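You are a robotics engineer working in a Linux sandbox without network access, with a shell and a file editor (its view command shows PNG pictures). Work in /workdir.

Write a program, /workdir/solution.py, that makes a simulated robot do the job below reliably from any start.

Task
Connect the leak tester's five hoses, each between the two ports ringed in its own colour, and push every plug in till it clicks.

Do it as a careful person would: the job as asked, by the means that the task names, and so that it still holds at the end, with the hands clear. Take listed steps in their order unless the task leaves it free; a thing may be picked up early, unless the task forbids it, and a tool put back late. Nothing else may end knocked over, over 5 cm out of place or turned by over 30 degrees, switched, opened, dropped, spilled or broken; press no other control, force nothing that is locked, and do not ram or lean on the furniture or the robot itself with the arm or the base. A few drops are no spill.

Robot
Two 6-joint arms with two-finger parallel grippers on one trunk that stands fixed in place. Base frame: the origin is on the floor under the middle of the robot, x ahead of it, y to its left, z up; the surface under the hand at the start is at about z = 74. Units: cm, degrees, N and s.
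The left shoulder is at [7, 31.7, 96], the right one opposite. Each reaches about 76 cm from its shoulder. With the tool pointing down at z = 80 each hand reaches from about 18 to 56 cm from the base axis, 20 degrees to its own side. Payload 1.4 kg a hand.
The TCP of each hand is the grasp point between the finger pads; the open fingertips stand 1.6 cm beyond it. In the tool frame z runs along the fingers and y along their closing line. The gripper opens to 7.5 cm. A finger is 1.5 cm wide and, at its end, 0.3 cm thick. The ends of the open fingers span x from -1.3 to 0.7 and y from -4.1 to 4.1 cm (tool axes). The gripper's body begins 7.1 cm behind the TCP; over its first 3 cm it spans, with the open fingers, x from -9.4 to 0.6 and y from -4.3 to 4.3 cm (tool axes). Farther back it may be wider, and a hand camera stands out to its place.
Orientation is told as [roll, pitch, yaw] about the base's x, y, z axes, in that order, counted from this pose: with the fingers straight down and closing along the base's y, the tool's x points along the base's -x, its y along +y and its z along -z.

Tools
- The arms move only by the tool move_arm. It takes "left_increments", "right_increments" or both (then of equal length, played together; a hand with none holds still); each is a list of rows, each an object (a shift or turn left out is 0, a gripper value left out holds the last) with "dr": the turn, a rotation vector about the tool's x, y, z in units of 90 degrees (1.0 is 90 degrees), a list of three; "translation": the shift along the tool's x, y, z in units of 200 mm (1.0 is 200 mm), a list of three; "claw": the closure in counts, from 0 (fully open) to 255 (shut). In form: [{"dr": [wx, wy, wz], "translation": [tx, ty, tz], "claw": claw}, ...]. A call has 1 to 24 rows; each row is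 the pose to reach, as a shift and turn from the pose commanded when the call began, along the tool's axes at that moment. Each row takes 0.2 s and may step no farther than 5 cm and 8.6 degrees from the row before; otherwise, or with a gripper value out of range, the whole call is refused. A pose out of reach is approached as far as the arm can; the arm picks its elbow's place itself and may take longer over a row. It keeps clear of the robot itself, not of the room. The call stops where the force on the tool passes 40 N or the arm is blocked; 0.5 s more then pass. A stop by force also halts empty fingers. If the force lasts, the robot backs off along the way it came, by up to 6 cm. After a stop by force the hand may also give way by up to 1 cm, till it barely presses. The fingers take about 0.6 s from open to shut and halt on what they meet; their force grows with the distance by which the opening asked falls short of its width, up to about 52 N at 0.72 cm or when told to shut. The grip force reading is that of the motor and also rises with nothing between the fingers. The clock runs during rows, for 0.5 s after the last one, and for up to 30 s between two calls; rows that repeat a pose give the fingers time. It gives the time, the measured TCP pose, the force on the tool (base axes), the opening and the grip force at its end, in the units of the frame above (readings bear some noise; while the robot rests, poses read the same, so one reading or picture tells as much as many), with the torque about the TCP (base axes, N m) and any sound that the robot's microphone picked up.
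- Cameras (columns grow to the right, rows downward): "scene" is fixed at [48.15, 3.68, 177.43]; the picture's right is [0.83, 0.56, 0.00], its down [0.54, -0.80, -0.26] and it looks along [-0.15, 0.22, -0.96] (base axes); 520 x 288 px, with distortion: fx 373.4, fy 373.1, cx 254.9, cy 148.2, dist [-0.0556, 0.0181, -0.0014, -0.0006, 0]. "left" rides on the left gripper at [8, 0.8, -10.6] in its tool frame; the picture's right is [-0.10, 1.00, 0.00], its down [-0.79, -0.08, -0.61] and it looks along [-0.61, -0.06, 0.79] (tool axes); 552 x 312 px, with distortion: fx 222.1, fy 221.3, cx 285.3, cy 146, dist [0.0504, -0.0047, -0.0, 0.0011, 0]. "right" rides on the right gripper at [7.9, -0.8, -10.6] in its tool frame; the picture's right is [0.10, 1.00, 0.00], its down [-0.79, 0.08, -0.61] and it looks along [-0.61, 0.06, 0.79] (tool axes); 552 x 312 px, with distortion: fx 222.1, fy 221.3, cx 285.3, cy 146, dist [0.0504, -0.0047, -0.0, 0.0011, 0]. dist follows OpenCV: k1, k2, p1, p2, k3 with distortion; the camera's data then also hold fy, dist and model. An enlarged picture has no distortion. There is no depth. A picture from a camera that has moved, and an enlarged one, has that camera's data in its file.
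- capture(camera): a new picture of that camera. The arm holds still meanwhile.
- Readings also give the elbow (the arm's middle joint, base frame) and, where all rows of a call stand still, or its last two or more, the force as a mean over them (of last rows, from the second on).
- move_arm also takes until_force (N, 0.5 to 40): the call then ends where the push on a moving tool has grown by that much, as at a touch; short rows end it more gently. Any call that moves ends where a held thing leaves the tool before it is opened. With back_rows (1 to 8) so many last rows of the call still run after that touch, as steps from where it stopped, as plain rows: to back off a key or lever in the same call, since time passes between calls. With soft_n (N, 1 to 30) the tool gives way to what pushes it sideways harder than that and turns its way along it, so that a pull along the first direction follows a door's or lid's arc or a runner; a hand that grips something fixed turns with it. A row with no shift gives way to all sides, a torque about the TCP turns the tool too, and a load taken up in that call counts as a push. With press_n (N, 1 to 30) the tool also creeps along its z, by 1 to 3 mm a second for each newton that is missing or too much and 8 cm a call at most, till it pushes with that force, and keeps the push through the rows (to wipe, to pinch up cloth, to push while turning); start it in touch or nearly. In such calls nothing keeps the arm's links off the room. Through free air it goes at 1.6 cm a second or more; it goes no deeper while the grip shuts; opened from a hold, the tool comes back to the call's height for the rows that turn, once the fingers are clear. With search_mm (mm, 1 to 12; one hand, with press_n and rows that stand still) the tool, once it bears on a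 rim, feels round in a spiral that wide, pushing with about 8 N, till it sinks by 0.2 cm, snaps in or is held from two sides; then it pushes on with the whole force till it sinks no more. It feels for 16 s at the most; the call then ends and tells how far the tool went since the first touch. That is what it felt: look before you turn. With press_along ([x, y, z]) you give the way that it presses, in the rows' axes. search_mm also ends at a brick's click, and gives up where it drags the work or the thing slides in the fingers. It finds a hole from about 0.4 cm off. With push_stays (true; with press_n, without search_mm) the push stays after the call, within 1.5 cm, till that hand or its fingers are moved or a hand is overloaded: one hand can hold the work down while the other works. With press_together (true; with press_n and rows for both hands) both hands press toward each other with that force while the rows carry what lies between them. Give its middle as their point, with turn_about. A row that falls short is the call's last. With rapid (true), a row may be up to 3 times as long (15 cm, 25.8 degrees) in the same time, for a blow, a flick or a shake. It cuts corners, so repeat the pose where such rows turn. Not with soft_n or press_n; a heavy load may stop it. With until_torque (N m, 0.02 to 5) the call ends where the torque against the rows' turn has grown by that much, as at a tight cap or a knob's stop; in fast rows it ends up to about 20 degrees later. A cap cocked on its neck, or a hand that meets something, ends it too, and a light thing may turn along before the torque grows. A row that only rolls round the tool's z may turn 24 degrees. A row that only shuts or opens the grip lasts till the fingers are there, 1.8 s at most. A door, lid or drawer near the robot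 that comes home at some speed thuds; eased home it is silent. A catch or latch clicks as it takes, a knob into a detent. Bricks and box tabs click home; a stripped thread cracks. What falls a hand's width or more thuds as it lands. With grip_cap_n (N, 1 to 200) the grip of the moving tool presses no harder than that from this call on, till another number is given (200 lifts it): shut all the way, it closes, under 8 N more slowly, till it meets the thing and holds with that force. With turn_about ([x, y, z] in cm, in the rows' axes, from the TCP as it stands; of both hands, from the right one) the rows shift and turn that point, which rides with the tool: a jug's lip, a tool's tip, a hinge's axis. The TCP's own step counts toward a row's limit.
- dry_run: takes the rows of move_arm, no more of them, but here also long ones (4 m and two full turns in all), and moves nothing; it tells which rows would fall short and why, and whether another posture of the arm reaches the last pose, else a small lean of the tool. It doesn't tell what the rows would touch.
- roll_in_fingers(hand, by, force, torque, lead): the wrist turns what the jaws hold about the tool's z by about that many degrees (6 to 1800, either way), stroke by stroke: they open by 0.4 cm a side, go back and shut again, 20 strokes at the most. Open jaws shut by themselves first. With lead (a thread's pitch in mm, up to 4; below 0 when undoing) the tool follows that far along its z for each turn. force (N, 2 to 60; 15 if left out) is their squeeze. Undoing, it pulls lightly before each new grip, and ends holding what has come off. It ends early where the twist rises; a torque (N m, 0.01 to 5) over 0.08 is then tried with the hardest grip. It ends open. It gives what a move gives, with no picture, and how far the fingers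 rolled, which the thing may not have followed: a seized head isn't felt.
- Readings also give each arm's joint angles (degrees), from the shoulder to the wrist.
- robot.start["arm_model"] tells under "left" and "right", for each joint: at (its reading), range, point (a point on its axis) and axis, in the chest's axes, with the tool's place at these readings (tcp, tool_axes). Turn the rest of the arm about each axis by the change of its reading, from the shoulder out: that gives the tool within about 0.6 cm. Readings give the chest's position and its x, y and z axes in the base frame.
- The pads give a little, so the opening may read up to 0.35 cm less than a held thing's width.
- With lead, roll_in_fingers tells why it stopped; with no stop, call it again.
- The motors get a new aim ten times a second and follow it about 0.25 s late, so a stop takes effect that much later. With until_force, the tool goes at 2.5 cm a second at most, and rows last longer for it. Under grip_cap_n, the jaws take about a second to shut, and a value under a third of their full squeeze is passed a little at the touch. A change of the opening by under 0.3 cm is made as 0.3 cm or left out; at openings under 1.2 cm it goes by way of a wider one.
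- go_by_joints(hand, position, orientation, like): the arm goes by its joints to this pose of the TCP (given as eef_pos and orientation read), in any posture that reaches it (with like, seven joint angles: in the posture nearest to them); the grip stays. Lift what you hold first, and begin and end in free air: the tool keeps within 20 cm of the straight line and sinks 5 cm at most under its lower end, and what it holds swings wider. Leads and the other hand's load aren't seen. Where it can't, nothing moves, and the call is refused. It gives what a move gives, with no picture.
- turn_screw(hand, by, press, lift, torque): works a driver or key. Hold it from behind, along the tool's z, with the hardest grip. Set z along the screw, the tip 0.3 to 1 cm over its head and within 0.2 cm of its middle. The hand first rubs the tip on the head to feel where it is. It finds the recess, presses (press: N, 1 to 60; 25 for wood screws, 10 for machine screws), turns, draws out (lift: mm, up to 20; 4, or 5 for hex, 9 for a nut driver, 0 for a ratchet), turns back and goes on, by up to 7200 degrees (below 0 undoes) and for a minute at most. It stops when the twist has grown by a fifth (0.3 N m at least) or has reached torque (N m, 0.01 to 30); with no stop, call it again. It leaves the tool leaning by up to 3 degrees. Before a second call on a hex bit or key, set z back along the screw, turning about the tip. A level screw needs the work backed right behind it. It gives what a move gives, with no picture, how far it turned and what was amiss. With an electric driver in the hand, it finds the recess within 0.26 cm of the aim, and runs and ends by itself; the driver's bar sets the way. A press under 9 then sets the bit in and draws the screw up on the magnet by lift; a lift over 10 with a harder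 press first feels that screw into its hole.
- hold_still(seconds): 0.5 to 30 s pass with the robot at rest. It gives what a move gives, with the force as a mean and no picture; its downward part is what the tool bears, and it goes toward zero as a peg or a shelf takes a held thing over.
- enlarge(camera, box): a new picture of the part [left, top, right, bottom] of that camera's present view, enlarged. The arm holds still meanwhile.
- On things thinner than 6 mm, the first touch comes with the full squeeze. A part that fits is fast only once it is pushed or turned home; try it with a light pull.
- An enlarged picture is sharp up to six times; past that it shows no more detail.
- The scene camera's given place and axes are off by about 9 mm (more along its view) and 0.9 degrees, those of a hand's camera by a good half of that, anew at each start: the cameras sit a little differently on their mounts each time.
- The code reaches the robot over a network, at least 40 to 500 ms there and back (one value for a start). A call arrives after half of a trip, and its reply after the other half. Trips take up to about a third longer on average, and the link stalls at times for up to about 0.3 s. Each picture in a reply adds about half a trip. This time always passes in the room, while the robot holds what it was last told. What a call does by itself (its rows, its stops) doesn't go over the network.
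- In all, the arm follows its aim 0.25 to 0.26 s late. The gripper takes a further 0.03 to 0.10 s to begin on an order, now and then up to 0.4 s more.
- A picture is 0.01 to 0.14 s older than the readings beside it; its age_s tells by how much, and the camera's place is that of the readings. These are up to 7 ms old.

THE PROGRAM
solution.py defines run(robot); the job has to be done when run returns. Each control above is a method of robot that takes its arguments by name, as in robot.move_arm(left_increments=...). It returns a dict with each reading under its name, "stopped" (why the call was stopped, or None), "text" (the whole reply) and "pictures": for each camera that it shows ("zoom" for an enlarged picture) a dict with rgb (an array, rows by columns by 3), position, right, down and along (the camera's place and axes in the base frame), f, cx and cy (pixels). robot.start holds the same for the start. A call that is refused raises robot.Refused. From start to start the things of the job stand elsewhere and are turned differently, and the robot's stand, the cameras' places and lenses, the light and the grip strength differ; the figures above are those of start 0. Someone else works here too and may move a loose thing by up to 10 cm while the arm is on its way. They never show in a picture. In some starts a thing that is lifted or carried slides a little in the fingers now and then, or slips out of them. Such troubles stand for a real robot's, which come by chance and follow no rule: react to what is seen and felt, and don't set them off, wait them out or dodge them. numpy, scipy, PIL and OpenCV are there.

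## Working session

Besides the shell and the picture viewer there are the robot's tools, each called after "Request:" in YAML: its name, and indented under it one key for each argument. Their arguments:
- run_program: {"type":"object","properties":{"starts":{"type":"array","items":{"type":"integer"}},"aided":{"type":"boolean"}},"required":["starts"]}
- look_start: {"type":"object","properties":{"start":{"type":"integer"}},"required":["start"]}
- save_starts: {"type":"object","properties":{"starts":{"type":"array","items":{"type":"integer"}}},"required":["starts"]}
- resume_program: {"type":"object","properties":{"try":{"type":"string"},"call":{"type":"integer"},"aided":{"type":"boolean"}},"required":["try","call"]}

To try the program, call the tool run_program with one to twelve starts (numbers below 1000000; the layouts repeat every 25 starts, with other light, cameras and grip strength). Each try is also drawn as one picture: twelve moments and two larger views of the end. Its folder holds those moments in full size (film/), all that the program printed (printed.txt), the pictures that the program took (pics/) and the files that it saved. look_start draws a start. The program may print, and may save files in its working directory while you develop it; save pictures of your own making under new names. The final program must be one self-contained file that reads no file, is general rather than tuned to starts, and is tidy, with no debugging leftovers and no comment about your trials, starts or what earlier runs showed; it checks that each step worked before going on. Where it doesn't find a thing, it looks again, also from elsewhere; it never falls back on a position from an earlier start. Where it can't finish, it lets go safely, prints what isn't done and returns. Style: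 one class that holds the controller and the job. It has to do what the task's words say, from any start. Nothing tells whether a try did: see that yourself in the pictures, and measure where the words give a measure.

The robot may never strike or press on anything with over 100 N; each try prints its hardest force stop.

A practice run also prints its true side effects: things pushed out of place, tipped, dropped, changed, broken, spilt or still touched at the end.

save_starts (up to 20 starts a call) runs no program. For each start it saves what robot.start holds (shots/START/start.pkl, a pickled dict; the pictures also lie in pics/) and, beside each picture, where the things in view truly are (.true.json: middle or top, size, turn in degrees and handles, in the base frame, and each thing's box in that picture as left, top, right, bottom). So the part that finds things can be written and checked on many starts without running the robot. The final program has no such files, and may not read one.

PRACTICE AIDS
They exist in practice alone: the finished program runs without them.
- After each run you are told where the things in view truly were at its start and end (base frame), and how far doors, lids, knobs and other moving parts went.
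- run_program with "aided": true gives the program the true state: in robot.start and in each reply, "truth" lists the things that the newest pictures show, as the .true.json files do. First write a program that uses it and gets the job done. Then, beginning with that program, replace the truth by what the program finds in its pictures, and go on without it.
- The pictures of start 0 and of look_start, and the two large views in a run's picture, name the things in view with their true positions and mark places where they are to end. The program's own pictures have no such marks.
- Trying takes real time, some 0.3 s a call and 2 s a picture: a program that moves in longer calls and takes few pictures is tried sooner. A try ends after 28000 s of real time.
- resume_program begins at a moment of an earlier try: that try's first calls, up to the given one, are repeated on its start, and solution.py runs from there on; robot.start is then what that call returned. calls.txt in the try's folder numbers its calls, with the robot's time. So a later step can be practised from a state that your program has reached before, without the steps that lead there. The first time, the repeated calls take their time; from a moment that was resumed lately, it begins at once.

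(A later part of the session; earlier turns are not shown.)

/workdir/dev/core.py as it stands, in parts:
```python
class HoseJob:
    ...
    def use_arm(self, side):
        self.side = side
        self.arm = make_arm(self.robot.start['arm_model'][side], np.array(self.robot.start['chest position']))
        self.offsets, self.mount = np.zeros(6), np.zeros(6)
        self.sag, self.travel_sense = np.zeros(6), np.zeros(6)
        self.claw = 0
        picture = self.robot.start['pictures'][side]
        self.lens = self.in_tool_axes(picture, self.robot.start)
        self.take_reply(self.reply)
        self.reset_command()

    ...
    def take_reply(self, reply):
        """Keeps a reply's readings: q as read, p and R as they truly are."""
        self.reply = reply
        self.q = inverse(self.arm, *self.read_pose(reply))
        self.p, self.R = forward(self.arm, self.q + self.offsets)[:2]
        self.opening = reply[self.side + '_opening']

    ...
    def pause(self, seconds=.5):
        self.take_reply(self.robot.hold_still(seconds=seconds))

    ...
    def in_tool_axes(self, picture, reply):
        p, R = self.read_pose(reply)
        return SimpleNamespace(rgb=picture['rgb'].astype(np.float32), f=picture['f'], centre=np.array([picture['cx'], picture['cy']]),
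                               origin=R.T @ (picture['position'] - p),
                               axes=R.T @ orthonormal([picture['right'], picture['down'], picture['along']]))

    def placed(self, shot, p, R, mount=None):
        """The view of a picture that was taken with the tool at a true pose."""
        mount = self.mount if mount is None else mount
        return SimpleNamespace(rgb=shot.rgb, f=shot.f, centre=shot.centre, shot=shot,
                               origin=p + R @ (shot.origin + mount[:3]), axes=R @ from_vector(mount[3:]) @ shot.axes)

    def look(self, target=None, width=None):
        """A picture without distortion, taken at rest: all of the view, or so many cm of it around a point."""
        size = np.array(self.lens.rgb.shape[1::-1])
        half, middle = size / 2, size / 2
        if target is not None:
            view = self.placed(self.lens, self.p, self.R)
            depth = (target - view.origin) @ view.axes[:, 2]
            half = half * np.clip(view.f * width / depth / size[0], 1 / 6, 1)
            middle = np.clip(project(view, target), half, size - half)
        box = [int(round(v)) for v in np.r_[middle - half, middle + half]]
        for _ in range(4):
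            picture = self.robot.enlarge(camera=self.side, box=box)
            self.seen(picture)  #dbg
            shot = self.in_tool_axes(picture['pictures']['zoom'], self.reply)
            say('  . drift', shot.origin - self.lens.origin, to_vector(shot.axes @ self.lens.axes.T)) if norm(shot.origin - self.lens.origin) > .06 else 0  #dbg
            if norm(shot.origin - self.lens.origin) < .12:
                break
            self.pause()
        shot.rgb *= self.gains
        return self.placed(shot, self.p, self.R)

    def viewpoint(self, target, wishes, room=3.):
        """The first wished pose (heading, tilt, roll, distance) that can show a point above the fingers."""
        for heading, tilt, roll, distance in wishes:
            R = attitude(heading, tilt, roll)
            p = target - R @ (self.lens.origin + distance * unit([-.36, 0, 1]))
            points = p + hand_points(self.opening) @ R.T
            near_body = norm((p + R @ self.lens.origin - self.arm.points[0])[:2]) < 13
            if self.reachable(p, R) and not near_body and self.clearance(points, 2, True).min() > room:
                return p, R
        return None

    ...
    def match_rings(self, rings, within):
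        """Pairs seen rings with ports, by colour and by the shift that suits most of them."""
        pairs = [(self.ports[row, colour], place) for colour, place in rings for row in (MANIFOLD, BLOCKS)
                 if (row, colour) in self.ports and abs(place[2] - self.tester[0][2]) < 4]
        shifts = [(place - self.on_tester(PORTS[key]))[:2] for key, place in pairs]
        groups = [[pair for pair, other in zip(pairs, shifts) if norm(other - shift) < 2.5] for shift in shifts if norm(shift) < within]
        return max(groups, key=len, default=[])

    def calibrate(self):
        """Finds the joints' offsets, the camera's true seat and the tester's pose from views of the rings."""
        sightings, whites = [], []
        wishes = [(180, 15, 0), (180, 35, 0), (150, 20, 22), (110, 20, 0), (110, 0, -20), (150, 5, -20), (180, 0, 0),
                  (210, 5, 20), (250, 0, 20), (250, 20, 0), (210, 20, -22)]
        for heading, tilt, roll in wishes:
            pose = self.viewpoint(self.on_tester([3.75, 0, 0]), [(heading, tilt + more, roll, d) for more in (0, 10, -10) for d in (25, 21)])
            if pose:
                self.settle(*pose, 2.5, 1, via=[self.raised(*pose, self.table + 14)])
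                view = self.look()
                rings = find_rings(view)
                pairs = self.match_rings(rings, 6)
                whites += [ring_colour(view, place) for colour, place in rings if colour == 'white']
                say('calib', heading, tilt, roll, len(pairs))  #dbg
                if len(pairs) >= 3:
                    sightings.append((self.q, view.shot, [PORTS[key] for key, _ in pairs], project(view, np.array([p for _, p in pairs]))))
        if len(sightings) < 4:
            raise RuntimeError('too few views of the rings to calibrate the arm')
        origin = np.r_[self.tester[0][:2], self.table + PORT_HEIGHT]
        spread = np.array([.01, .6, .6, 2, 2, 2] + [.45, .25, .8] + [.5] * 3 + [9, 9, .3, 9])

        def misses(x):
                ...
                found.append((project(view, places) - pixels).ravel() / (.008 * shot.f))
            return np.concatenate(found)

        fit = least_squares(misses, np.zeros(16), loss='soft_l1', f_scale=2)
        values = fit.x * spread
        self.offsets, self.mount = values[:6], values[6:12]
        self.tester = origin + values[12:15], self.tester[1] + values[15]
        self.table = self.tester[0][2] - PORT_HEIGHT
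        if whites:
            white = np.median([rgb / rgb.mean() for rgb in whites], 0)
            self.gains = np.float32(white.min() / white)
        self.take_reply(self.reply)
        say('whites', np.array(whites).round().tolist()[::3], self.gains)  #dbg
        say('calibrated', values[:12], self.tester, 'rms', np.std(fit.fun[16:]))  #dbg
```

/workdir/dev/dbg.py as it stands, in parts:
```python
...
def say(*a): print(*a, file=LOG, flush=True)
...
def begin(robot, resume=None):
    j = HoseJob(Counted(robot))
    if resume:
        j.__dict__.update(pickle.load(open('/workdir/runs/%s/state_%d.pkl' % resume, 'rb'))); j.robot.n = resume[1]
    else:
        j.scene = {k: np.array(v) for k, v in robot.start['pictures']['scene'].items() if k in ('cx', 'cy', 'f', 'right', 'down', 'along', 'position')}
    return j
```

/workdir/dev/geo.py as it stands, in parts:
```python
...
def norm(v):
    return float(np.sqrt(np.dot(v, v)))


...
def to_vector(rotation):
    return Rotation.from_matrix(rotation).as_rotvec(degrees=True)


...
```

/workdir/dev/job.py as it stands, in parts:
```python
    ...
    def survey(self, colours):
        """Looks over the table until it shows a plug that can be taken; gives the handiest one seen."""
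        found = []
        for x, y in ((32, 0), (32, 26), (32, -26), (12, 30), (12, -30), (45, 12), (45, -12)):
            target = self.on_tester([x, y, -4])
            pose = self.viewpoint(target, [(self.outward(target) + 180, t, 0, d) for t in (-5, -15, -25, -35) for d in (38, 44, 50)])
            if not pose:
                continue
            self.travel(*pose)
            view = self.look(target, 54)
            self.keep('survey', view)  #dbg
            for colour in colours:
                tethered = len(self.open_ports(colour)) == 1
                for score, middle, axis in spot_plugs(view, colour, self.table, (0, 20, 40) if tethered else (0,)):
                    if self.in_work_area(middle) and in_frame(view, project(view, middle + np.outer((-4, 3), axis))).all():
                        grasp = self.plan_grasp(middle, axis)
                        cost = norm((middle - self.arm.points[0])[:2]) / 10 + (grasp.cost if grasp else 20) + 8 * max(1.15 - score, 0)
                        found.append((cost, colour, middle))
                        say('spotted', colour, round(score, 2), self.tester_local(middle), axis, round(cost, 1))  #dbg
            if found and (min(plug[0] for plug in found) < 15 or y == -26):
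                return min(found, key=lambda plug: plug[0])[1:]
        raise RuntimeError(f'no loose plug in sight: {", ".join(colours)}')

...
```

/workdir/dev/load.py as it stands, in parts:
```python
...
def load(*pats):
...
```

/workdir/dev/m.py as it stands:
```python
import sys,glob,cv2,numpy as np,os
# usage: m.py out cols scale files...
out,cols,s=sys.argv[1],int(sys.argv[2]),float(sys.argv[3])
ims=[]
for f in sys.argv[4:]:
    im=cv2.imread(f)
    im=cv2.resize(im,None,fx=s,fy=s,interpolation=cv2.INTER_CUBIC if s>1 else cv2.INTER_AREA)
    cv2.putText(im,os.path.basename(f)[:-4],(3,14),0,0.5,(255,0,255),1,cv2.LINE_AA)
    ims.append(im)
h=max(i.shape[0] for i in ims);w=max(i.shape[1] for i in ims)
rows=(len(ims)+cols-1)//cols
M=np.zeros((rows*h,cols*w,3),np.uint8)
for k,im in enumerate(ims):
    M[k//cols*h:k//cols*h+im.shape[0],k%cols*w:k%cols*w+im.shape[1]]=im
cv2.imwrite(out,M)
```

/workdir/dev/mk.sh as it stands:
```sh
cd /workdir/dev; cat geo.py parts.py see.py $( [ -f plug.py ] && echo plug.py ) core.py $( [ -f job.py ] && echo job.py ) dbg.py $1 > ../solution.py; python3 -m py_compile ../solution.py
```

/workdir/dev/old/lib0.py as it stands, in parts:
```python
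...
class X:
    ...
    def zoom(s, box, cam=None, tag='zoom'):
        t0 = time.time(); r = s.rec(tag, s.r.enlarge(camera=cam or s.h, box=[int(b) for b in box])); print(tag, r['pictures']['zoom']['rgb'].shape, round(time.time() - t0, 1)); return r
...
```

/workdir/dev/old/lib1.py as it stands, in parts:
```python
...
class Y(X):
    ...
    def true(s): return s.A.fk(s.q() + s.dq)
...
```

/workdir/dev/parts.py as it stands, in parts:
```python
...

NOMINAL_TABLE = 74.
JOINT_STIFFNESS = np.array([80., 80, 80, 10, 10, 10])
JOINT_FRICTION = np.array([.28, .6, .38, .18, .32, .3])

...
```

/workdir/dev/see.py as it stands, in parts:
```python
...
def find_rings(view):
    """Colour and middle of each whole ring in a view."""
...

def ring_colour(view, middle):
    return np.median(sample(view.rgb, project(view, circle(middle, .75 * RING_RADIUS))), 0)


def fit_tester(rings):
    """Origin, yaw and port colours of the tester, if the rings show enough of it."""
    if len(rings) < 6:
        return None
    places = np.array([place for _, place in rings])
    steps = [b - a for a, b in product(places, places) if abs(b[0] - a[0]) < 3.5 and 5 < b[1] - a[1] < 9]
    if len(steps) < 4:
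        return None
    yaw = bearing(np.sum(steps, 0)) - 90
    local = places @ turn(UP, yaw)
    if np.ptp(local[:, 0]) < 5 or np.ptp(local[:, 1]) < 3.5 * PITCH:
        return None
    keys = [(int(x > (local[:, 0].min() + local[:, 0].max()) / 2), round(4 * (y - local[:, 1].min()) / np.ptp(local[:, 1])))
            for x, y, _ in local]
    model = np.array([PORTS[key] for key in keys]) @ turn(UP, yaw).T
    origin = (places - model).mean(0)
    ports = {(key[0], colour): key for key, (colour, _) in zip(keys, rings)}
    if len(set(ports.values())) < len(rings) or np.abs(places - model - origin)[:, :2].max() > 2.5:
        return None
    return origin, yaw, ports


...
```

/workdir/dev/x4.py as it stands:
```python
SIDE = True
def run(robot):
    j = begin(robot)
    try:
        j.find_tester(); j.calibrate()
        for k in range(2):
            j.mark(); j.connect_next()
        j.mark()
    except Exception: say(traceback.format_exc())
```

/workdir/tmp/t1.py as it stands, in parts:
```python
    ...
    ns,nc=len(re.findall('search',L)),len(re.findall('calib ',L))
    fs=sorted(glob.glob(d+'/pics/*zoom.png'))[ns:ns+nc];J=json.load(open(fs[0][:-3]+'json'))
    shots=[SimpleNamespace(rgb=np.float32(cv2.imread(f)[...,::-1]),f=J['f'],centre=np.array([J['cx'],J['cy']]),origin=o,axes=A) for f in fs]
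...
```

```bash
cd /workdir/dev; python3 - <<'E'
s=open('core.py').read()
old=s[s.index("            shot = self.in_tool_axes(picture['pictures']['zoom'], self.reply)"):s.index("    def viewpoint(")]
new='''            shot = self.in_tool_axes(picture['pictures']['zoom'], self.reply)
            if norm(shot.origin - self.lens.origin) < .4 and norm(to_vector(shot.axes @ self.lens.axes.T)) < .3:
                break
            say('  . drift', shot.origin - self.lens.origin, to_vector(shot.axes @ self.lens.axes.T))  #dbg
            self.pause()
        shot.origin, shot.axes, shot.rgb = self.lens.origin, self.lens.axes, shot.rgb * self.gains
        return self.placed(shot, self.p, self.R)

    def balance(self, view):
        """Sets the white balance by a view that shows mostly the table."""
        white = np.median(view.rgb.reshape(-1, 3), 0) / self.gains * WHITE_OVER_TABLE
        gains = np.float32(white.min() / white)
        view.rgb, self.gains = view.rgb * gains / self.gains, gains

'''
s=s.replace(old,new)
s=s.replace("sightings, whites = [], []","sightings = []")
s=s.replace('''                rings = find_rings(view)
                pairs = self.match_rings(rings, 6)
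                whites += [ring_colour(view, place) for colour, place in rings if colour == 'white']
''','''                pairs = self.match_rings(find_rings(view), 6)
''')
a=s.index("        if whites:");b=s.index("        self.take_reply(self.reply)\n        say('whites'")
s=s[:a]+s[b:]
s=s.replace("        say('whites', np.array(whites).round().tolist()[::3], self.gains)  #dbg\n","")
open('core.py','w').write(s)
s=open('see.py').read()
a=s.index("def ring_colour");b=s.index("def fit_tester");s=s[:a]+s[b:];open('see.py','w').write(s)
s=open('parts.py').read().replace("NOMINAL_TABLE = 74.\n","NOMINAL_TABLE = 74.\nWHITE_OVER_TABLE = np.array([1, 1.05, 1.17])\n");open('parts.py','w').write(s)
s=open('job.py').read()
s=s.replace("""            self.keep('survey', view)  #dbg
""","""            if (x, y) == (32, 0):
                self.balance(view)
            self.keep('survey', view)  #dbg
""")
open('job.py','w').write(s)
E
sed -i 's/j.find_tester(); j.calibrate()/j.find_tester(); j.calibrate(); j.check_tester()/' x4.py; sh mk.sh x4.py && echo ok
```

```text
ok
```

Request:
run_program:
  starts: [2]
  aided: true

```text
start 2: the program ran to its end; ended at 233 s after 169 calls; force stops 0; side effects: leak plug blue chamber is still touched; leak hose blue is still touched; picture: runs/027_start2/film.png
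truly, at the start (base frame, cm): blue hose middle [51.1, 45.2, 74.4]; blue plug middle [51.8, 61.5, 74.7], turned 178.0 degrees; blue plug middle [50.6, 28.9, 74.7], turned -1.0 degrees; red hose middle [67.5, 36.1, 74.7]; red plug middle [69.6, 52.3, 74.7], turned -13.0 degrees; red plug middle [66.6, 19.8, 74.7], turned -179.0 degrees; white hose middle [67.7, 47.8, 74.4]; white plug middle [61.8, 63.1, 74.7], turned 19.0 degrees; white plug middle [73.5, 32.6, 74.7], turned -159.0 degrees; green hose middle [57.2, 23.4, 74.4]; green plug middle [54.6, 39.5, 74.7], turned 4.0 degrees; green plug middle [61.8, 7.8, 74.7], turned -159.0 degrees; yellow hose middle [61.9, 14.9, 74.4]; yellow plug middle [56.8, 30.4, 74.7], turned -162.0 degrees; yellow plug middle [67.6, -0.4, 74.7], turned 20.0 degrees; leak tester middle [35.2, 33.7, 76.8], turned -90.0 degrees
truly, at the end (base frame, cm): blue hose middle [41.6, 18.5, 88.4]; blue plug middle [42.4, 10.1, 76.2], turned 87.0 degrees; blue plug middle [41.0, 22.6, 88.9], turned 116.0 degrees; red hose middle [68.3, 36.1, 74.6]; red plug middle [69.7, 52.3, 74.7], turned -13.0 degrees; red plug middle [69.4, 19.9, 74.7], turned -171.0 degrees; white hose middle [67.7, 47.9, 74.4]; white plug middle [62.0, 63.1, 74.7], turned 22.0 degrees; white plug middle [73.6, 32.7, 74.7], turned -168.0 degrees; green hose middle [56.7, 23.4, 74.4]; green plug middle [54.7, 39.5, 74.7], turned 2.0 degrees; yellow hose middle [60.8, 14.7, 74.4]; yellow plug middle [56.3, 30.3, 74.7], turned -170.0 degrees; leak tester middle [35.2, 33.7, 76.8], turned -90.0 degrees; hand nut middle [40.8, -29.2, 90.9], turned -90.0 degrees; end collar middle [40.8, -29.2, 88.9], turned -90.0 degrees
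```

```bash
cd /workdir; sed -n '/calibrated/,$p' runs/027_start2/log.txt | grep -v -E "\. (side|pic)" | cut -c1-170 | head -150
```

```text
calibrated [ 0.    0.2   0.75  1.83 -2.09  1.8   0.37 -0.13 -0.2   0.29 -0.02  0.01] (array([24.93, 34.92, 78.74]), np.float64(-1.0988658683547232)) rms 0.311621328957047
  . 30 t 42.5 pad [ 7.62 -0.82 12.92] lag [ 0.1 -0.1 -0.3] F [1.0, -0.1, 1.1] op 7.5 q [-6. 29. 87. 82. 95. -7.] 
== mark 31 []
  . 32 t 43.9 pad [ 7.62 -0.83 12.92] lag [ 0.1 -0.1 -0.3] F [0.5, -0.5, 0.3] op 7.5 q [-6. 29. 87. 82. 95. -7.] 
  . 34 t 46.3 pad [21.   -1.99 17.1 ] lag [-0.3 -0.1 -0.9] F [-0.1, 0.0, -0.8] op 7.5 q [-4. 24. 76. 63. 93. -1.] 
spotted red 1.5 [ 40.58 -15.28  -3.9 ] [-0. -1.  0.] 26.0
spotted red 1.47 [43.68 16.81 -3.9 ] [0.34 0.94 0.  ] 26.6
spotted yellow 1.5 [31.03 -5.36 -3.9 ] [-0.17  0.98  0.  ] 6.2
spotted green 1.5 [28.74  3.85 -3.9 ] [0. 1. 0.] 4.8
spotted blue 1.5 [24.73 -6.25 -3.9 ] [-0. -1.  0.] 4.4
spotted white 1.01 [47.39 -2.59 -3.9 ] [ 0.34 -0.94  0.  ] 27.7
  . 36 t 49.1 pad [25.6  -3.36  4.99] lag [ 0.3 -0.   0.9] F [1.3, 0.1, 0.6] op 7.5 q [ -9.  60.  47.  75.  69. -15.] 
  . 38 t 51.9 pad [ 25.37 -10.71   3.86] lag [0.1 0.1 0.1] F [1.0, 0.4, -0.4] op 7.5 q [ 16.  63.  44.  76. 115.  13.] 
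measured blue [24.9  -6.23 -3.98] [-0.07 -1.   -0.  ]
  . 40 t 54.0 pad [ 25.26 -10.75   3.69] lag [-0.   0.1 -0.1] F [0.7, 0.0, -0.3] op 2.62 q [ 16.  63.  45.  76. 115.  13.] 
  . 41 t 58.3 pad [24.68 -6.13 -0.25] lag [ 0.1 -0.1  0.4] F [-0.8, 0.3, 0.1] op 2.62 q [-12.  55.  73.  57.  69.  70.] 
hover 1.5 [-0.45  0.15  0.  ]
shift [-0.48  0.19  0.  ]
  . 43 t 60.1 pad [24.42 -5.8  -2.57] lag [ 0.3 -0.2  0.5] F [-0.5, -0.1, 0.4] op 2.62 q [-12.  57.  75.  52.  68.  70.] 
  . 44 t 61.8 pad [24.01 -5.56 -4.31] lag [ 0.2 -0.2  0.7] F [-1.5, -0.2, 1.8] op 2.61 q [-13.  59.  76.  51.  68.  69.] 
grasp at [-0.42  0.13 -0.5 ]
  . 45 t 64.1 pad [24.17 -5.57 -4.28] lag [ 0.3 -0.2  0.7] F [0.1, 0.2, 1.4] op 1.33 q [-13.  59.  76.  51.  68.  69.] 
picked [ 2.53 -0.    1.99] 64.98318573347234
  . 47 t 65.7 pad [24.18 -5.6  -4.27] lag [ 0.3 -0.2  0.7] F [0.5, 0.3, 1.9] op 1.27 q [-13.  59.  76.  51.  68.  69.] 
  . 48 t 71.1 pad [ 25.78 -14.02  21.28] lag [-0.   0.1 -0.8] F [-0.3, 0.4, -1.1] op 1.27 q [13. 34. 53. 71. 96.  9.] 
  . 51 t 75.6 pad [ 23.36 -13.98   4.8 ] lag [0.2 0.  0.6] F [-0.2, -0.1, 0.1] op 1.27 q [13. 31. 96. 32. 96. 10.] 
  . 52 t 77.5 pad [ 22.85 -14.03  -0.12] lag [ 0.1 -0.   0.7] F [-0.1, 0.4, 1.0] op 1.27 q [ 14.  35. 102.  22.  96.  10.] 
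  . 53 t 78.8 pad [ 23.17 -13.87  -0.26] lag [-0.3 -0.1  0.2] F [-0.7, 0.4, 0.3] op 1.27 q [ 13.  35. 102.  21.  96.  10.] 
  . 55 t 80.4 pad [ 23.26 -13.83  -0.23] lag [-0.2 -0.1  0.2] F [-0.5, 0.4, -0.3] op 1.35 q [ 13.  35. 101.  21.  96.  10.] 
  . 56 t 82.9 pad [ 21.98 -14.11   0.13] lag [ 2.2 -0.1  0.9] F [0.7, 1.3, 1.6] op 1.36 q [14. 36. 99. 27. 95. 10.] 
  . 58 t 85.0 pad [ 20.52 -13.9    0.21] lag [ 2.1 -0.3  0.6] F [1.5, 0.8, -0.1] op 1.35 q [13. 37. 96. 34. 94. 10.] 
  . 60 t 87.0 pad [ 18.62 -13.76   0.53] lag [ 1.6 -0.2  0.6] F [0.9, -0.4, 0.0] op 1.36 q [13. 40. 91. 44. 93. 10.] 
  . 62 t 88.8 pad [ 18.27 -13.83   0.59] lag [ 0.8  0.  -0. ] F [1.5, -0.1, 0.0] op 1.35 q [13. 40. 91. 45. 93. 10.] 
  . 64 t 90.5 pad [ 18.24 -13.83   0.6 ] lag [ 0.8  0.  -0. ] F [1.1, -0.1, 0.4] op 1.26 q [13. 40. 91. 45. 93. 10.] 
  . 65 t 92.8 pad [ 21.39 -14.1    8.19] lag [-0.4  0.  -1. ] F [-0.3, 0.2, -1.0] op 1.26 q [13. 36. 78. 56. 93. 10.] 
  . 66 t 95.1 pad [  7.45 -13.88   7.06] lag [0.1 0.1 0. ] F [0.8, -0.2, 0.2] op 1.26 q [ 18.   9. 119.  43.  94.  15.] 
held blue score 0.69 share 0.8 tip [-2.68 -0.03  5.1 ] lean -19.2 coarse -21 1.3 -0.6
ring [0.23 0.01 0.  ]
  . 69 t 99.5 pad [15.09 -9.    6.75] lag [-0.3  0.  -0.5] F [-0.5, 0.9, -1.0] op 1.26 q [  9.  19. 107.  49.  83. -83.] 
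  . 70 t 101.6 pad [15.03 -9.33  1.72] lag [0.3 0.3 0.5] F [-0.4, 0.1, 0.2] op 1.26 q [  9.  24. 112.  39.  82. -83.] 
  . 72 t 103.2 pad [14.93 -9.36  1.57] lag [0.2 0.2 0.4] F [-0.3, 0.1, -0.3] op 1.35 q [ 10.  25. 112.  39.  82. -83.] 
  . 73 t 105.3 pad [ 15.27 -11.49   1.97] lag [-0.1  0.3  0.1] F [-0.9, 0.7, -1.3] op 1.35 q [ 12.  25. 111.  39.  81. -81.] 
  . 75 t 107.1 pad [ 15.14 -12.49   2.13] lag [-0.3  0.1 -0.1] F [-0.7, 0.5, -0.5] op 1.35 q [ 14.  25. 110.  39.  82. -79.] 
  . 77 t 108.9 pad [ 15.27 -13.46   2.31] lag [-0.1  0.   0.2] F [-1.6, 0.4, -0.5] op 1.35 q [ 16.  25. 109.  40.  83. -77.] 
  . 79 t 110.5 pad [ 15.19 -13.23   2.32] lag [-0.1 -0.2 -0.2] F [0.1, 0.2, -0.5] op 1.35 q [ 16.  25. 109.  40.  83. -77.] 
  . 81 t 112.2 pad [ 15.16 -13.21   2.3 ] lag [-0.1 -0.1 -0.3] F [1.1, -0.5, -0.5] op 1.26 q [ 16.  25. 109.  40.  83. -77.] 
  . 82 t 114.3 pad [ 15.09 -11.1   10.36] lag [-0.3 -0.1 -0.5] F [-0.4, -0.7, -1.4] op 1.26 q [ 14.  18. 100.  57.  85. -79.] 
  . 83 t 118.1 pad [  7.5  -13.84   8.66] lag [ 0.  -0.1 -0. ] F [1.0, -0.5, -0.2] op 1.26 q [ 18.   7. 117.  46.  94.  15.] 
  . 84 t 119.2 pad [  7.57 -14.24   9.46] lag [-0.3 -0.  -0.4] F [0.7, 0.0, -0.6] op 1.26 q [ 19.   6. 116.  47.  94.  16.] 
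held blue score 0.66 share 0.72 tip [-2.23 -0.09  4.64] lean -12.6 coarse -21 0.58 -0.6
ring [0.29 0.03 0.  ]
  . 87 t 123.5 pad [15.02 -9.91  7.01] lag [-0.3 -0.  -0.1] F [-1.3, -0.3, 0.0] op 1.26 q [ 11.  18. 107.  49.  83. -82.] 
  . 88 t 124.7 pad [14.96 -9.57  6.23] lag [-0.3  0.   0.1] F [-1.5, -0.1, 0.6] op 1.26 q [ 10.  20. 107.  49.  82. -83.] 
  . 89 t 126.8 pad [ 14.97 -10.11   1.21] lag [ 0.2 -0.   0.4] F [-0.5, -0.1, 0.6] op 1.26 q [ 11.  25. 112.  38.  82. -82.] 
  . 91 t 128.4 pad [ 14.82 -10.12   0.99] lag [ 0.  -0.   0.2] F [-1.0, -0.5, 0.0] op 1.35 q [ 11.  26. 112.  38.  82. -82.] 
  . 92 t 130.7 pad [ 15.48 -12.01   1.56] lag [-0.1  0.4 -0.4] F [-0.6, 0.8, -0.7] op 1.35 q [ 13.  26. 111.  38.  81. -80.] 
  . 94 t 132.5 pad [ 15.25 -12.58   1.61] lag [ 0.1  0.2 -0.2] F [1.1, -0.3, -0.6] op 1.35 q [ 14.  26. 110.  38.  82. -79.] 
  . 96 t 134.3 pad [ 15.2  -13.29   1.67] lag [-0.2  0.1  0.2] F [-0.1, 0.3, 0.7] op 1.35 q [ 16.  26. 110.  39.  83. -77.] 
  . 98 t 135.9 pad [ 15.32 -13.14   1.67] lag [ 0.1 -0.1 -0.2] F [0.5, -0.5, 0.0] op 1.35 q [ 16.  26. 110.  39.  83. -77.] 
  . 100 t 137.6 pad [ 15.22 -13.11   1.56] lag [-0.  -0.1 -0.3] F [1.3, 0.1, -0.5] op 1.26 q [ 16.  26. 110.  38.  83. -77.] 
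  . 101 t 139.7 pad [ 14.96 -11.03   9.42] lag [-0.4 -0.  -0.7] F [-0.2, -0.3, -1.1] op 1.26 q [ 14.  18. 102.  56.  85. -79.] 
  . 102 t 143.4 pad [  7.5  -13.8    8.09] lag [ 0.  -0.   0.1] F [0.6, 0.0, -0.7] op 1.26 q [ 18.   8. 118.  45.  94.  15.] 
held blue score 0.68 share 0.76 tip [-2.66 -0.05  5.1 ] lean -19.0 coarse -24 1.3 -0.6
ring [0.25 0.04 0.  ]
  . 105 t 147.8 pad [15.04 -8.93  6.8 ] lag [-0.4 -0.1 -0.4] F [0.6, -0.1, -0.7] op 1.26 q [  9.  19. 106.  50.  82. -84.] 
  . 106 t 149.9 pad [14.93 -9.35  1.58] lag [0.2 0.2 0.4] F [-0.3, -0.7, 0.6] op 1.26 q [  9.  25. 112.  39.  82. -83.] 
  . 108 t 151.6 pad [14.81 -9.41  1.32] lag [0.1 0.2 0.1] F [-0.3, -0.3, -0.5] op 1.35 q [ 10.  25. 112.  39.  82. -83.] 
  . 109 t 153.9 pad [ 15.37 -11.54   2.05] lag [-0.2  0.3 -0.5] F [0.5, 0.8, -0.3] op 1.35 q [ 12.  25. 110.  40.  81. -81.] 
  . 111 t 155.7 pad [ 15.19 -12.48   2.3 ] lag [-0.4  0.2 -0.4] F [-1.2, -0.4, -0.2] op 1.35 q [ 14.  25. 110.  40.  82. -79.] 
  . 113 t 157.5 pad [ 15.24 -13.31   2.32] lag [-0.1  0.1  0.2] F [-1.2, 0.3, 0.3] op 1.35 q [ 16.  25. 109.  40.  83. -77.] 
  . 115 t 159.3 pad [ 15.18 -13.24   2.3 ] lag [-0.1 -0.2 -0.2] F [1.9, 0.2, 0.2] op 1.35 q [ 16.  25. 109.  40.  83. -77.] 
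  . 117 t 161.0 pad [ 15.07 -13.11   2.2 ] lag [-0.2 -0.1 -0.3] F [0.9, -0.1, 0.8] op 1.26 q [ 16.  25. 110.  40.  83. -77.] 
  . 118 t 163.1 pad [ 14.93 -11.05   9.97] lag [-0.4 -0.  -0.8] F [-0.1, -0.8, -0.6] op 1.26 q [ 14.  18. 100.  58.  85. -79.] 
  . 119 t 166.8 pad [  7.44 -13.91   8.77] lag [-0.  -0.1  0.1] F [-0.3, -0.2, 0.1] op 1.26 q [ 18.   8. 117.  47.  94.  15.] 
held blue score 0.69 share 0.8 tip [-2.72 -0.04  5.11] lean -19.8 coarse -24 1.3 -0.6
ring [0.26 0.08 0.  ]
  . 122 t 171.1 pad [15.11 -8.93  7.1 ] lag [-0.3 -0.1 -0.1] F [-0.5, -0.5, -0.5] op 1.26 q [  9.  19. 106.  50.  82. -83.] 
  . 123 t 173.2 pad [15.04 -9.35  1.64] lag [0.3 0.2 0.5] F [-0.2, -0.4, 0.0] op 1.26 q [  9.  25. 112.  39.  82. -83.] 
  . 125 t 175.0 pad [14.9  -9.43  1.47] lag [0.1 0.1 0.3] F [1.6, -0.3, -0.2] op 1.35 q [ 10.  25. 112.  39.  82. -83.] 
  . 126 t 177.3 pad [ 15.19 -11.36   1.95] lag [-0.4  0.5 -0.6] F [0.2, -0.8, -0.5] op 1.35 q [ 12.  25. 111.  40.  81. -81.] 
  . 128 t 179.1 pad [ 15.17 -12.35   2.2 ] lag [-0.4  0.3 -0.6] F [0.4, 0.3, -1.1] op 1.35 q [ 14.  25. 110.  40.  81. -79.] 
  . 130 t 180.8 pad [ 15.22 -13.39   2.19] lag [-0.1  0.1  0.1] F [-1.1, 0.2, 0.3] op 1.35 q [ 16.  26. 109.  40.  83. -77.] 
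  . 132 t 182.5 pad [ 15.2  -13.27   2.2 ] lag [-0.  -0.2 -0.3] F [1.2, -0.5, -0.3] op 1.35 q [ 16.  26. 109.  40.  83. -77.] 
  . 134 t 184.1 pad [ 15.14 -13.16   2.16] lag [-0.1 -0.1 -0.4] F [0.4, -0.5, -0.7] op 1.26 q [ 16.  26. 109.  40.  83. -77.] 
  . 135 t 186.2 pad [ 14.98 -11.08   9.95] lag [-0.4 -0.1 -0.9] F [0.2, -1.0, -1.3] op 1.26 q [ 14.  19. 100.  57.  85. -79.] 
  . 136 t 189.9 pad [  7.4  -13.83   8.78] lag [-0.1 -0.   0. ] F [1.3, -0.2, 0.3] op 1.26 q [ 18.   8. 117.  47.  94.  15.] 
held blue score 0.68 share 0.76 tip [-2.73 -0.04  5.13] lean -19.6 coarse -24 1.3 -0.6
ring [0.28 0.11 0.  ]
  . 139 t 194.2 pad [15.2  -8.82  7.2 ] lag [-0.2 -0.  -0. ] F [0.6, 0.1, -0.6] op 1.26 q [  9.  19. 106.  51.  82. -84.] 
  . 140 t 196.4 pad [14.98 -9.24  1.64] lag [0.2 0.3 0.4] F [-0.1, 1.0, 0.7] op 1.26 q [  9.  25. 112.  39.  82. -83.] 
  . 142 t 198.0 pad [14.65 -9.31  1.39] lag [-0.1  0.2  0.2] F [-0.6, 0.3, 0.2] op 1.35 q [  9.  25. 112.  39.  82. -83.] 
  . 143 t 200.3 pad [ 15.17 -11.57   1.99] lag [-0.4  0.2 -0.6] F [-0.1, 0.6, -0.8] op 1.35 q [ 13.  25. 111.  40.  81. -81.] 
  . 145 t 202.1 pad [ 15.2  -12.49   2.21] lag [-0.4  0.2 -0.6] F [0.1, 0.6, -0.4] op 1.35 q [ 14.  25. 110.  40.  82. -79.] 
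  . 147 t 203.9 pad [ 15.25 -13.23   2.46] lag [-0.4  0.3 -0.3] F [0.1, -0.7, -1.7] op 1.35 q [ 16.  25. 109.  40.  83. -78.] 
  . 149 t 205.7 pad [ 15.36 -13.11   2.29] lag [-0.  -0.   0.2] F [-0.5, -0.2, -0.6] op 1.35 q [ 16.  26. 109.  40.  83. -77.] 
  . 151 t 207.3 pad [ 15.43 -13.07   2.31] lag [0.  0.  0.2] F [-0.7, -0.1, -0.6] op 1.26 q [ 16.  26. 109.  40.  83. -77.] 
  . 152 t 209.4 pad [ 15.05 -11.03  10.14] lag [-0.3 -0.  -0.7] F [0.0, -0.3, 0.0] op 1.26 q [ 14.  18. 100.  58.  85. -79.] 
  . 153 t 213.1 pad [  7.5  -13.91   8.86] lag [ 0.  -0.1  0.1] F [0.2, 0.4, -0.7] op 1.26 q [ 18.   8. 117.  47.  94.  15.] 
held blue score 0.67 share 0.76 tip [-2.71 -0.03  5.09] lean -19.7 coarse -24 1.3 -0.6
ring [0.21 0.   0.  ]
  . 156 t 217.5 pad [15.03 -8.82  6.79] lag [-0.4 -0.  -0.4] F [-0.5, 0.4, -1.6] op 1.26 q [  9.  19. 107.  50.  82. -84.] 
  . 157 t 219.6 pad [14.96 -9.37  1.62] lag [0.2 0.1 0.4] F [0.1, 0.6, -0.4] op 1.26 q [  9.  25. 112.  39.  82. -83.] 
  . 159 t 221.2 pad [14.92 -9.37  1.54] lag [0.2 0.1 0.4] F [-1.0, 1.0, -0.1] op 1.35 q [  9.  25. 112.  39.  82. -83.] 
  . 160 t 223.5 pad [ 15.33 -11.45   2.09] lag [-0.3  0.4 -0.4] F [-0.3, 0.7, 0.1] op 1.35 q [ 12.  25. 111.  39.  81. -81.] 
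  . 162 t 225.3 pad [ 15.28 -12.49   2.34] lag [-0.3  0.2 -0.4] F [-0.2, 0.6, -0.4] op 1.35 q [ 14.  25. 110.  40.  82. -79.] 
  . 164 t 227.3 pad [ 15.35 -13.35   2.48] lag [-0.   0.1  0.4] F [-0.7, 0.4, 0.4] op 1.35 q [ 16.  25. 109.  40.  83. -77.] 
  . 166 t 228.9 pad [ 14.94 -13.07   2.13] lag [-0.  -0.1  0.2] F [0.3, -0.5, -0.2] op 1.35 q [ 16.  25. 110.  40.  83. -77.] 
  . 168 t 231.0 pad [ 14.94 -13.02   2.12] lag [-0.  -0.   0.2] F [0.5, 0.4, 0.4] op 1.26 q [ 16.  25. 110.  40.  83. -77.] 
  . 169 t 233.1 pad [ 15.15 -11.13  10.23] lag [-0.2 -0.1 -0.6] F [-0.5, -0.7, -1.5] op 1.26 q [ 14.  19.  99.  58.  85. -79.] 
Traceback (most recent call last):
  File "solution.py", line 1206, in run
    j.mark(); j.connect_next()
              ~~~~~~~~~~~~~~^^
  File "solution.py", line 1157, in connect_next
    self.seat(colour, key)
    ~~~~~~~~~^^^^^^^^^^^^^
  File "solution.py", line 1128, in seat
    raise RuntimeError(f'the {colour} plug did not click')
RuntimeError: the blue plug did not click
```

```bash
cd /workdir; ls -la --time-style=full-iso runs/027_start2/ | head -12 | cut -c30-; ls -la --time-style=full-iso solution.py | cut -c30-; P=runs/027_start2/pics; python3 dev/m.py tmp/a.png 4 0.75 $P/0{37,39,42,46,50,54,57,59,61,63,67,68}_zoom.png
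```

```text
4096 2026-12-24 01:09:34.037688295 +0000 .
4096 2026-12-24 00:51:44.489643183 +0000 ..
3314 1970-01-01 00:00:00.000000000 +0000 calls.txt
0183 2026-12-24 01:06:26.277680376 +0000 data.pkl
4096 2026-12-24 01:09:34.017688294 +0000 film
2614 1970-01-01 00:00:00.000000000 +0000 film.png
4878 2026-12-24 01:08:06.233684592 +0000 log.txt
4096 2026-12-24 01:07:48.769546680 +0000 pics
   0 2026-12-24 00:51:45.023850706 +0000 printed.txt
0783 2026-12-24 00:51:44.494488657 +0000 solution.py
6531 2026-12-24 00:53:22.752261016 +0000 state_31.pkl
3 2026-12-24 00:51:09.369641702 +0000 solution.py[ WARN:0@0.008] global loadsave.cpp:275 findDecoder imread_('runs/027_start2/pics/037_zoom.png'): can't open/read file: check file path/integrity
Traceback (most recent call last):
  File "/workdir/dev/m.py", line 7, in <module>
    im=cv2.resize(im,None,fx=s,fy=s,interpolation=cv2.INTER_CUBIC if s>1 else cv2.INTER_AREA)
cv2.error: OpenCV(4.12.0) /io/opencv/modules/imgproc/src/resize.cpp:4208: error: (-215:Assertion failed) !ssize.empty() in function 'resize'
```

View /workdir/tmp/a.png

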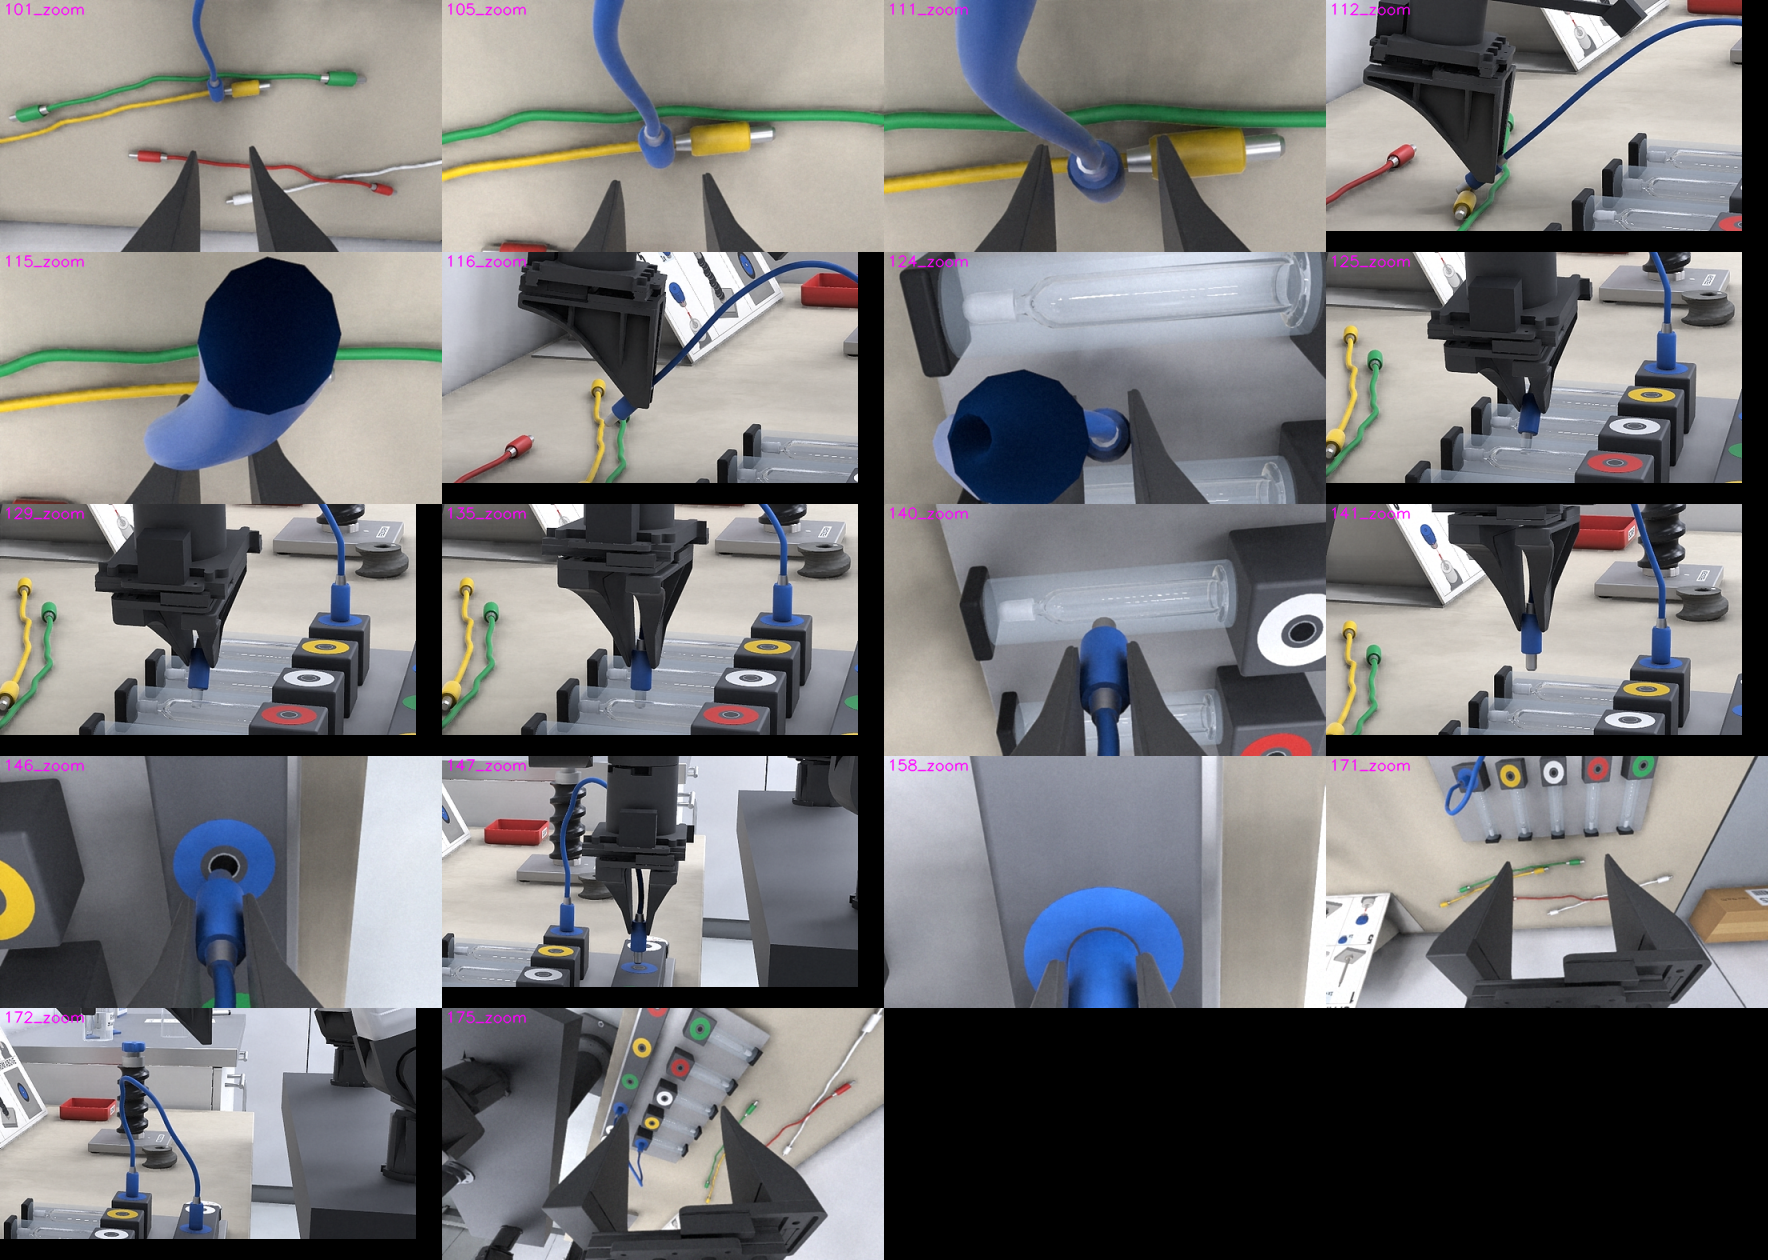

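```bash
cd /workdir; ls runs/027_start2/pics | grep png | tr '\n' ' ' | cut -c1-600; echo; grep -E "\. (side|pic)" runs/027_start2/log.txt | head -32 | tr -d '\n'; echo; sed -n 30,40p runs/027_start2/calls.txt
```

```text
000_left.png 000_right.png 000_scene.png 008_zoom.png 011_zoom.png 013_zoom.png 015_zoom.png 018_zoom.png 020_zoom.png 023_zoom.png 025_zoom.png 027_zoom.png 030_zoom.png 032_zoom.png 035_zoom.png 038_zoom.png 040_zoom.png 042_zoom.png 045_zoom.png 047_zoom.png 051_zoom.png 056_zoom.png 061_zoom.png 066_zoom.png 070_zoom.png 072_zoom.png 074_zoom.png 077_zoom.png 082_zoom.png 083_zoom.png 087_zoom.png 090_zoom.png 093_zoom.png 095_zoom.png 097_zoom.png 103_zoom.png 104_zoom.png 109_zoom.png 113_zoom.png 115_zoom.png 117_zoom.png 119_zoom.png 124_zoom.png 125_zoom.png 129_zoom.png 132_zoom.png 

  . pic 7  . pic 9  . pic 11  . pic 13  . pic 15  . pic 17  . pic 19  . pic 21  . pic 23  . pic 25  . pic 27  . pic 29  . pic 31  . pic 33  . pic 35  . pic 37  . pic 39  . pic 42  . side 46  . side 50  . side 54  . side 57  . side 59  . side 61  . side 63  . pic 67  . side 68  . side 71  . side 74  . side 76  . side 78  . side 80
30 42.5 s move_arm
31 42.7 s enlarge
32 43.9 s move_arm
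33 44.1 s enlarge
34 46.3 s move_arm
35 46.5 s enlarge
36 49.1 s move_arm
37 49.2 s enlarge
38 51.9 s move_arm
39 52.1 s enlarge
40 54.0 s move_arm
```

```bash
cd /workdir; cat > dev/p.py <<'E'
# usage: p.py run cols scale calls...   (a-b = range; montage of the pictures of these calls)
import sys,glob,re,cv2,numpy as np
run=glob.glob('/workdir/runs/'+sys.argv[1]+'*')[0];cols,s=int(sys.argv[2]),float(sys.argv[3])
ns=[int(m) for m in re.findall(r'\. (?:side|pic) (\d+)',open(run+'/log.txt').read())]
fs=sorted(glob.glob(run+'/pics/*zoom.png'),key=lambda f:int(f.split('/')[-1].split('_')[0]))
if len(fs)!=len(ns): print('count',len(fs),len(ns))
want=set()
for a in sys.argv[4:]:
    a=[int(v) for v in a.split('-')];want|=set(range(a[0],a[-1]+1))
ims=[]
for n,f in zip(ns,fs):
    if n in want:
        im=cv2.resize(cv2.imread(f),None,fx=s,fy=s,interpolation=cv2.INTER_AREA);cv2.putText(im,str(n),(3,14),0,0.5,(255,0,255),1,cv2.LINE_AA);ims.append(im)
h=max(i.shape[0] for i in ims);w=max(i.shape[1] for i in ims);M=np.zeros(((len(ims)+cols-1)//cols*h,cols*w,3),np.uint8)
for k,im in enumerate(ims): M[k//cols*h:k//cols*h+im.shape[0],k%cols*w:k%cols*w+im.shape[1]]=im
cv2.imwrite('/workdir/tmp/a.png',M)
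E
python3 dev/p.py 027 4 .7 37-68
```

```text
(no output)
```

View /workdir/tmp/a.png

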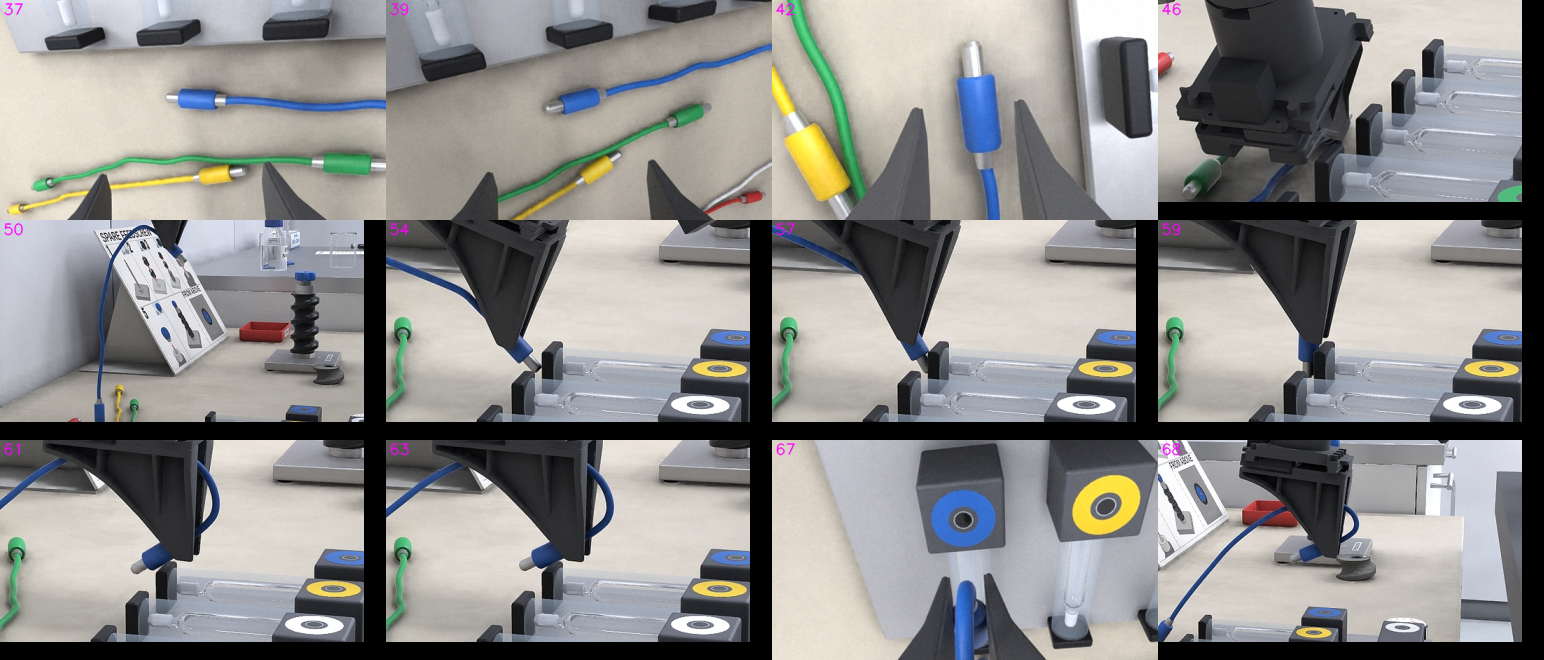

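```bash
cd /workdir; cat > tmp/near.py <<'E'
import json,glob,numpy as np
for s in range(25):
    T={}
    for f in glob.glob(f'shots/{s}/pics/*.true.json')+glob.glob(f'shots/{s+25}/pics/*.true.json'):
        for t in json.load(open(f))['things']: T[t['name'],tuple(t['centre'])]=t
    te=[t for (n,c),t in T.items() if n=='leak tester']
    if not te: continue
    te=te[0];a=np.radians(te['yaw']+90);R=np.array([[np.cos(a),-np.sin(a)],[np.sin(a),np.cos(a)]]);o=np.array(te['centre'][:2])-R@[8.8,-1.8]
    P=[(n.split()[0][0],((np.array(c[:2])-o)@R).round(1).tolist(),c[2]) for (n,c),t in T.items() if n.endswith('plug')]
    print(s,o.round(1),te['yaw']+90,[p for p in P if p[1][0]<29 and -24<p[1][1]<20],[p for p in P if p[2]>74.8])
E
python3 tmp/near.py
```

```text
0 [17.9 36.2] -1.0 [('r', [24.4, -5.3], 74.7), ('g', [27.4, -11.6], 74.7)] []
1 [27.4 34.3] -4.0 [('b', [25.0, 7.2], 74.7), ('r', [25.7, -3.0], 74.7)] []
2 [26.4 35.5] 0.0 [('b', [24.2, -6.6], 74.7), ('g', [28.2, 4.0], 74.7)] []
3 [25.2 38.2] -6.0 [('b', [24.7, 1.9], 74.7), ('g', [27.4, -7.3], 74.7)] []
5 [19.3 37.2] 5.0 [('b', [25.2, -7.0], 74.7), ('w', [28.8, -15.6], 74.7), ('g', [24.7, -16.1], 74.7)] []
6 [22.2 41.4] -1.0 [('b', [27.7, -3.2], 74.7), ('w', [24.1, -9.6], 74.7), ('g', [24.3, -17.6], 74.7)] []
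7 [25.5 36.5] 3.0 [('r', [27.4, -3.3], 74.7), ('g', [23.2, -14.5], 74.7), ('y', [27.4, -11.8], 74.7)] []
8 [ 33.8 -26.3] 0.0 [('b', [26.2, 3.8], 74.7), ('g', [23.6, -4.5], 74.7)] []
10 [18.7 39.5] 3.0 [('b', [24.2, -2.0], 74.7)] []
11 [ 34.4 -27.9] 7.0 [('b', [26.0, 2.2], 74.7), ('g', [25.9, -5.0], 74.7)] []
12 [26.  37.5] -3.0 [('b', [24.0, 1.3], 74.7), ('r', [27.4, 0.3], 74.7), ('g', [24.0, -5.4], 74.7)] []
13 [25.7 38.5] 0.0 [('b', [25.1, 18.3], 74.7), ('b', [24.5, -14.3], 74.7), ('g', [28.9, -21.9], 74.7)] []
18 [ 35.  -26.3] -3.0 [('b', [24.8, 5.1], 74.7), ('r', [28.2, 4.1], 74.7), ('g', [26.4, -2.6], 74.7)] []
19 [18.6 35.8] -3.0 [('g', [24.4, -3.0], 74.7)] []
21 [19.6 39. ] -4.0 [('g', [27.1, -9.0], 74.7)] []
23 [23.8 36.7] 5.0 [('b', [25.3, -0.3], 74.7), ('g', [24.8, -16.2], 74.7)] []
24 [16.8 36.6] 4.0 [('b', [26.4, -1.0], 74.7), ('g', [26.4, -12.2], 74.7)] []
```

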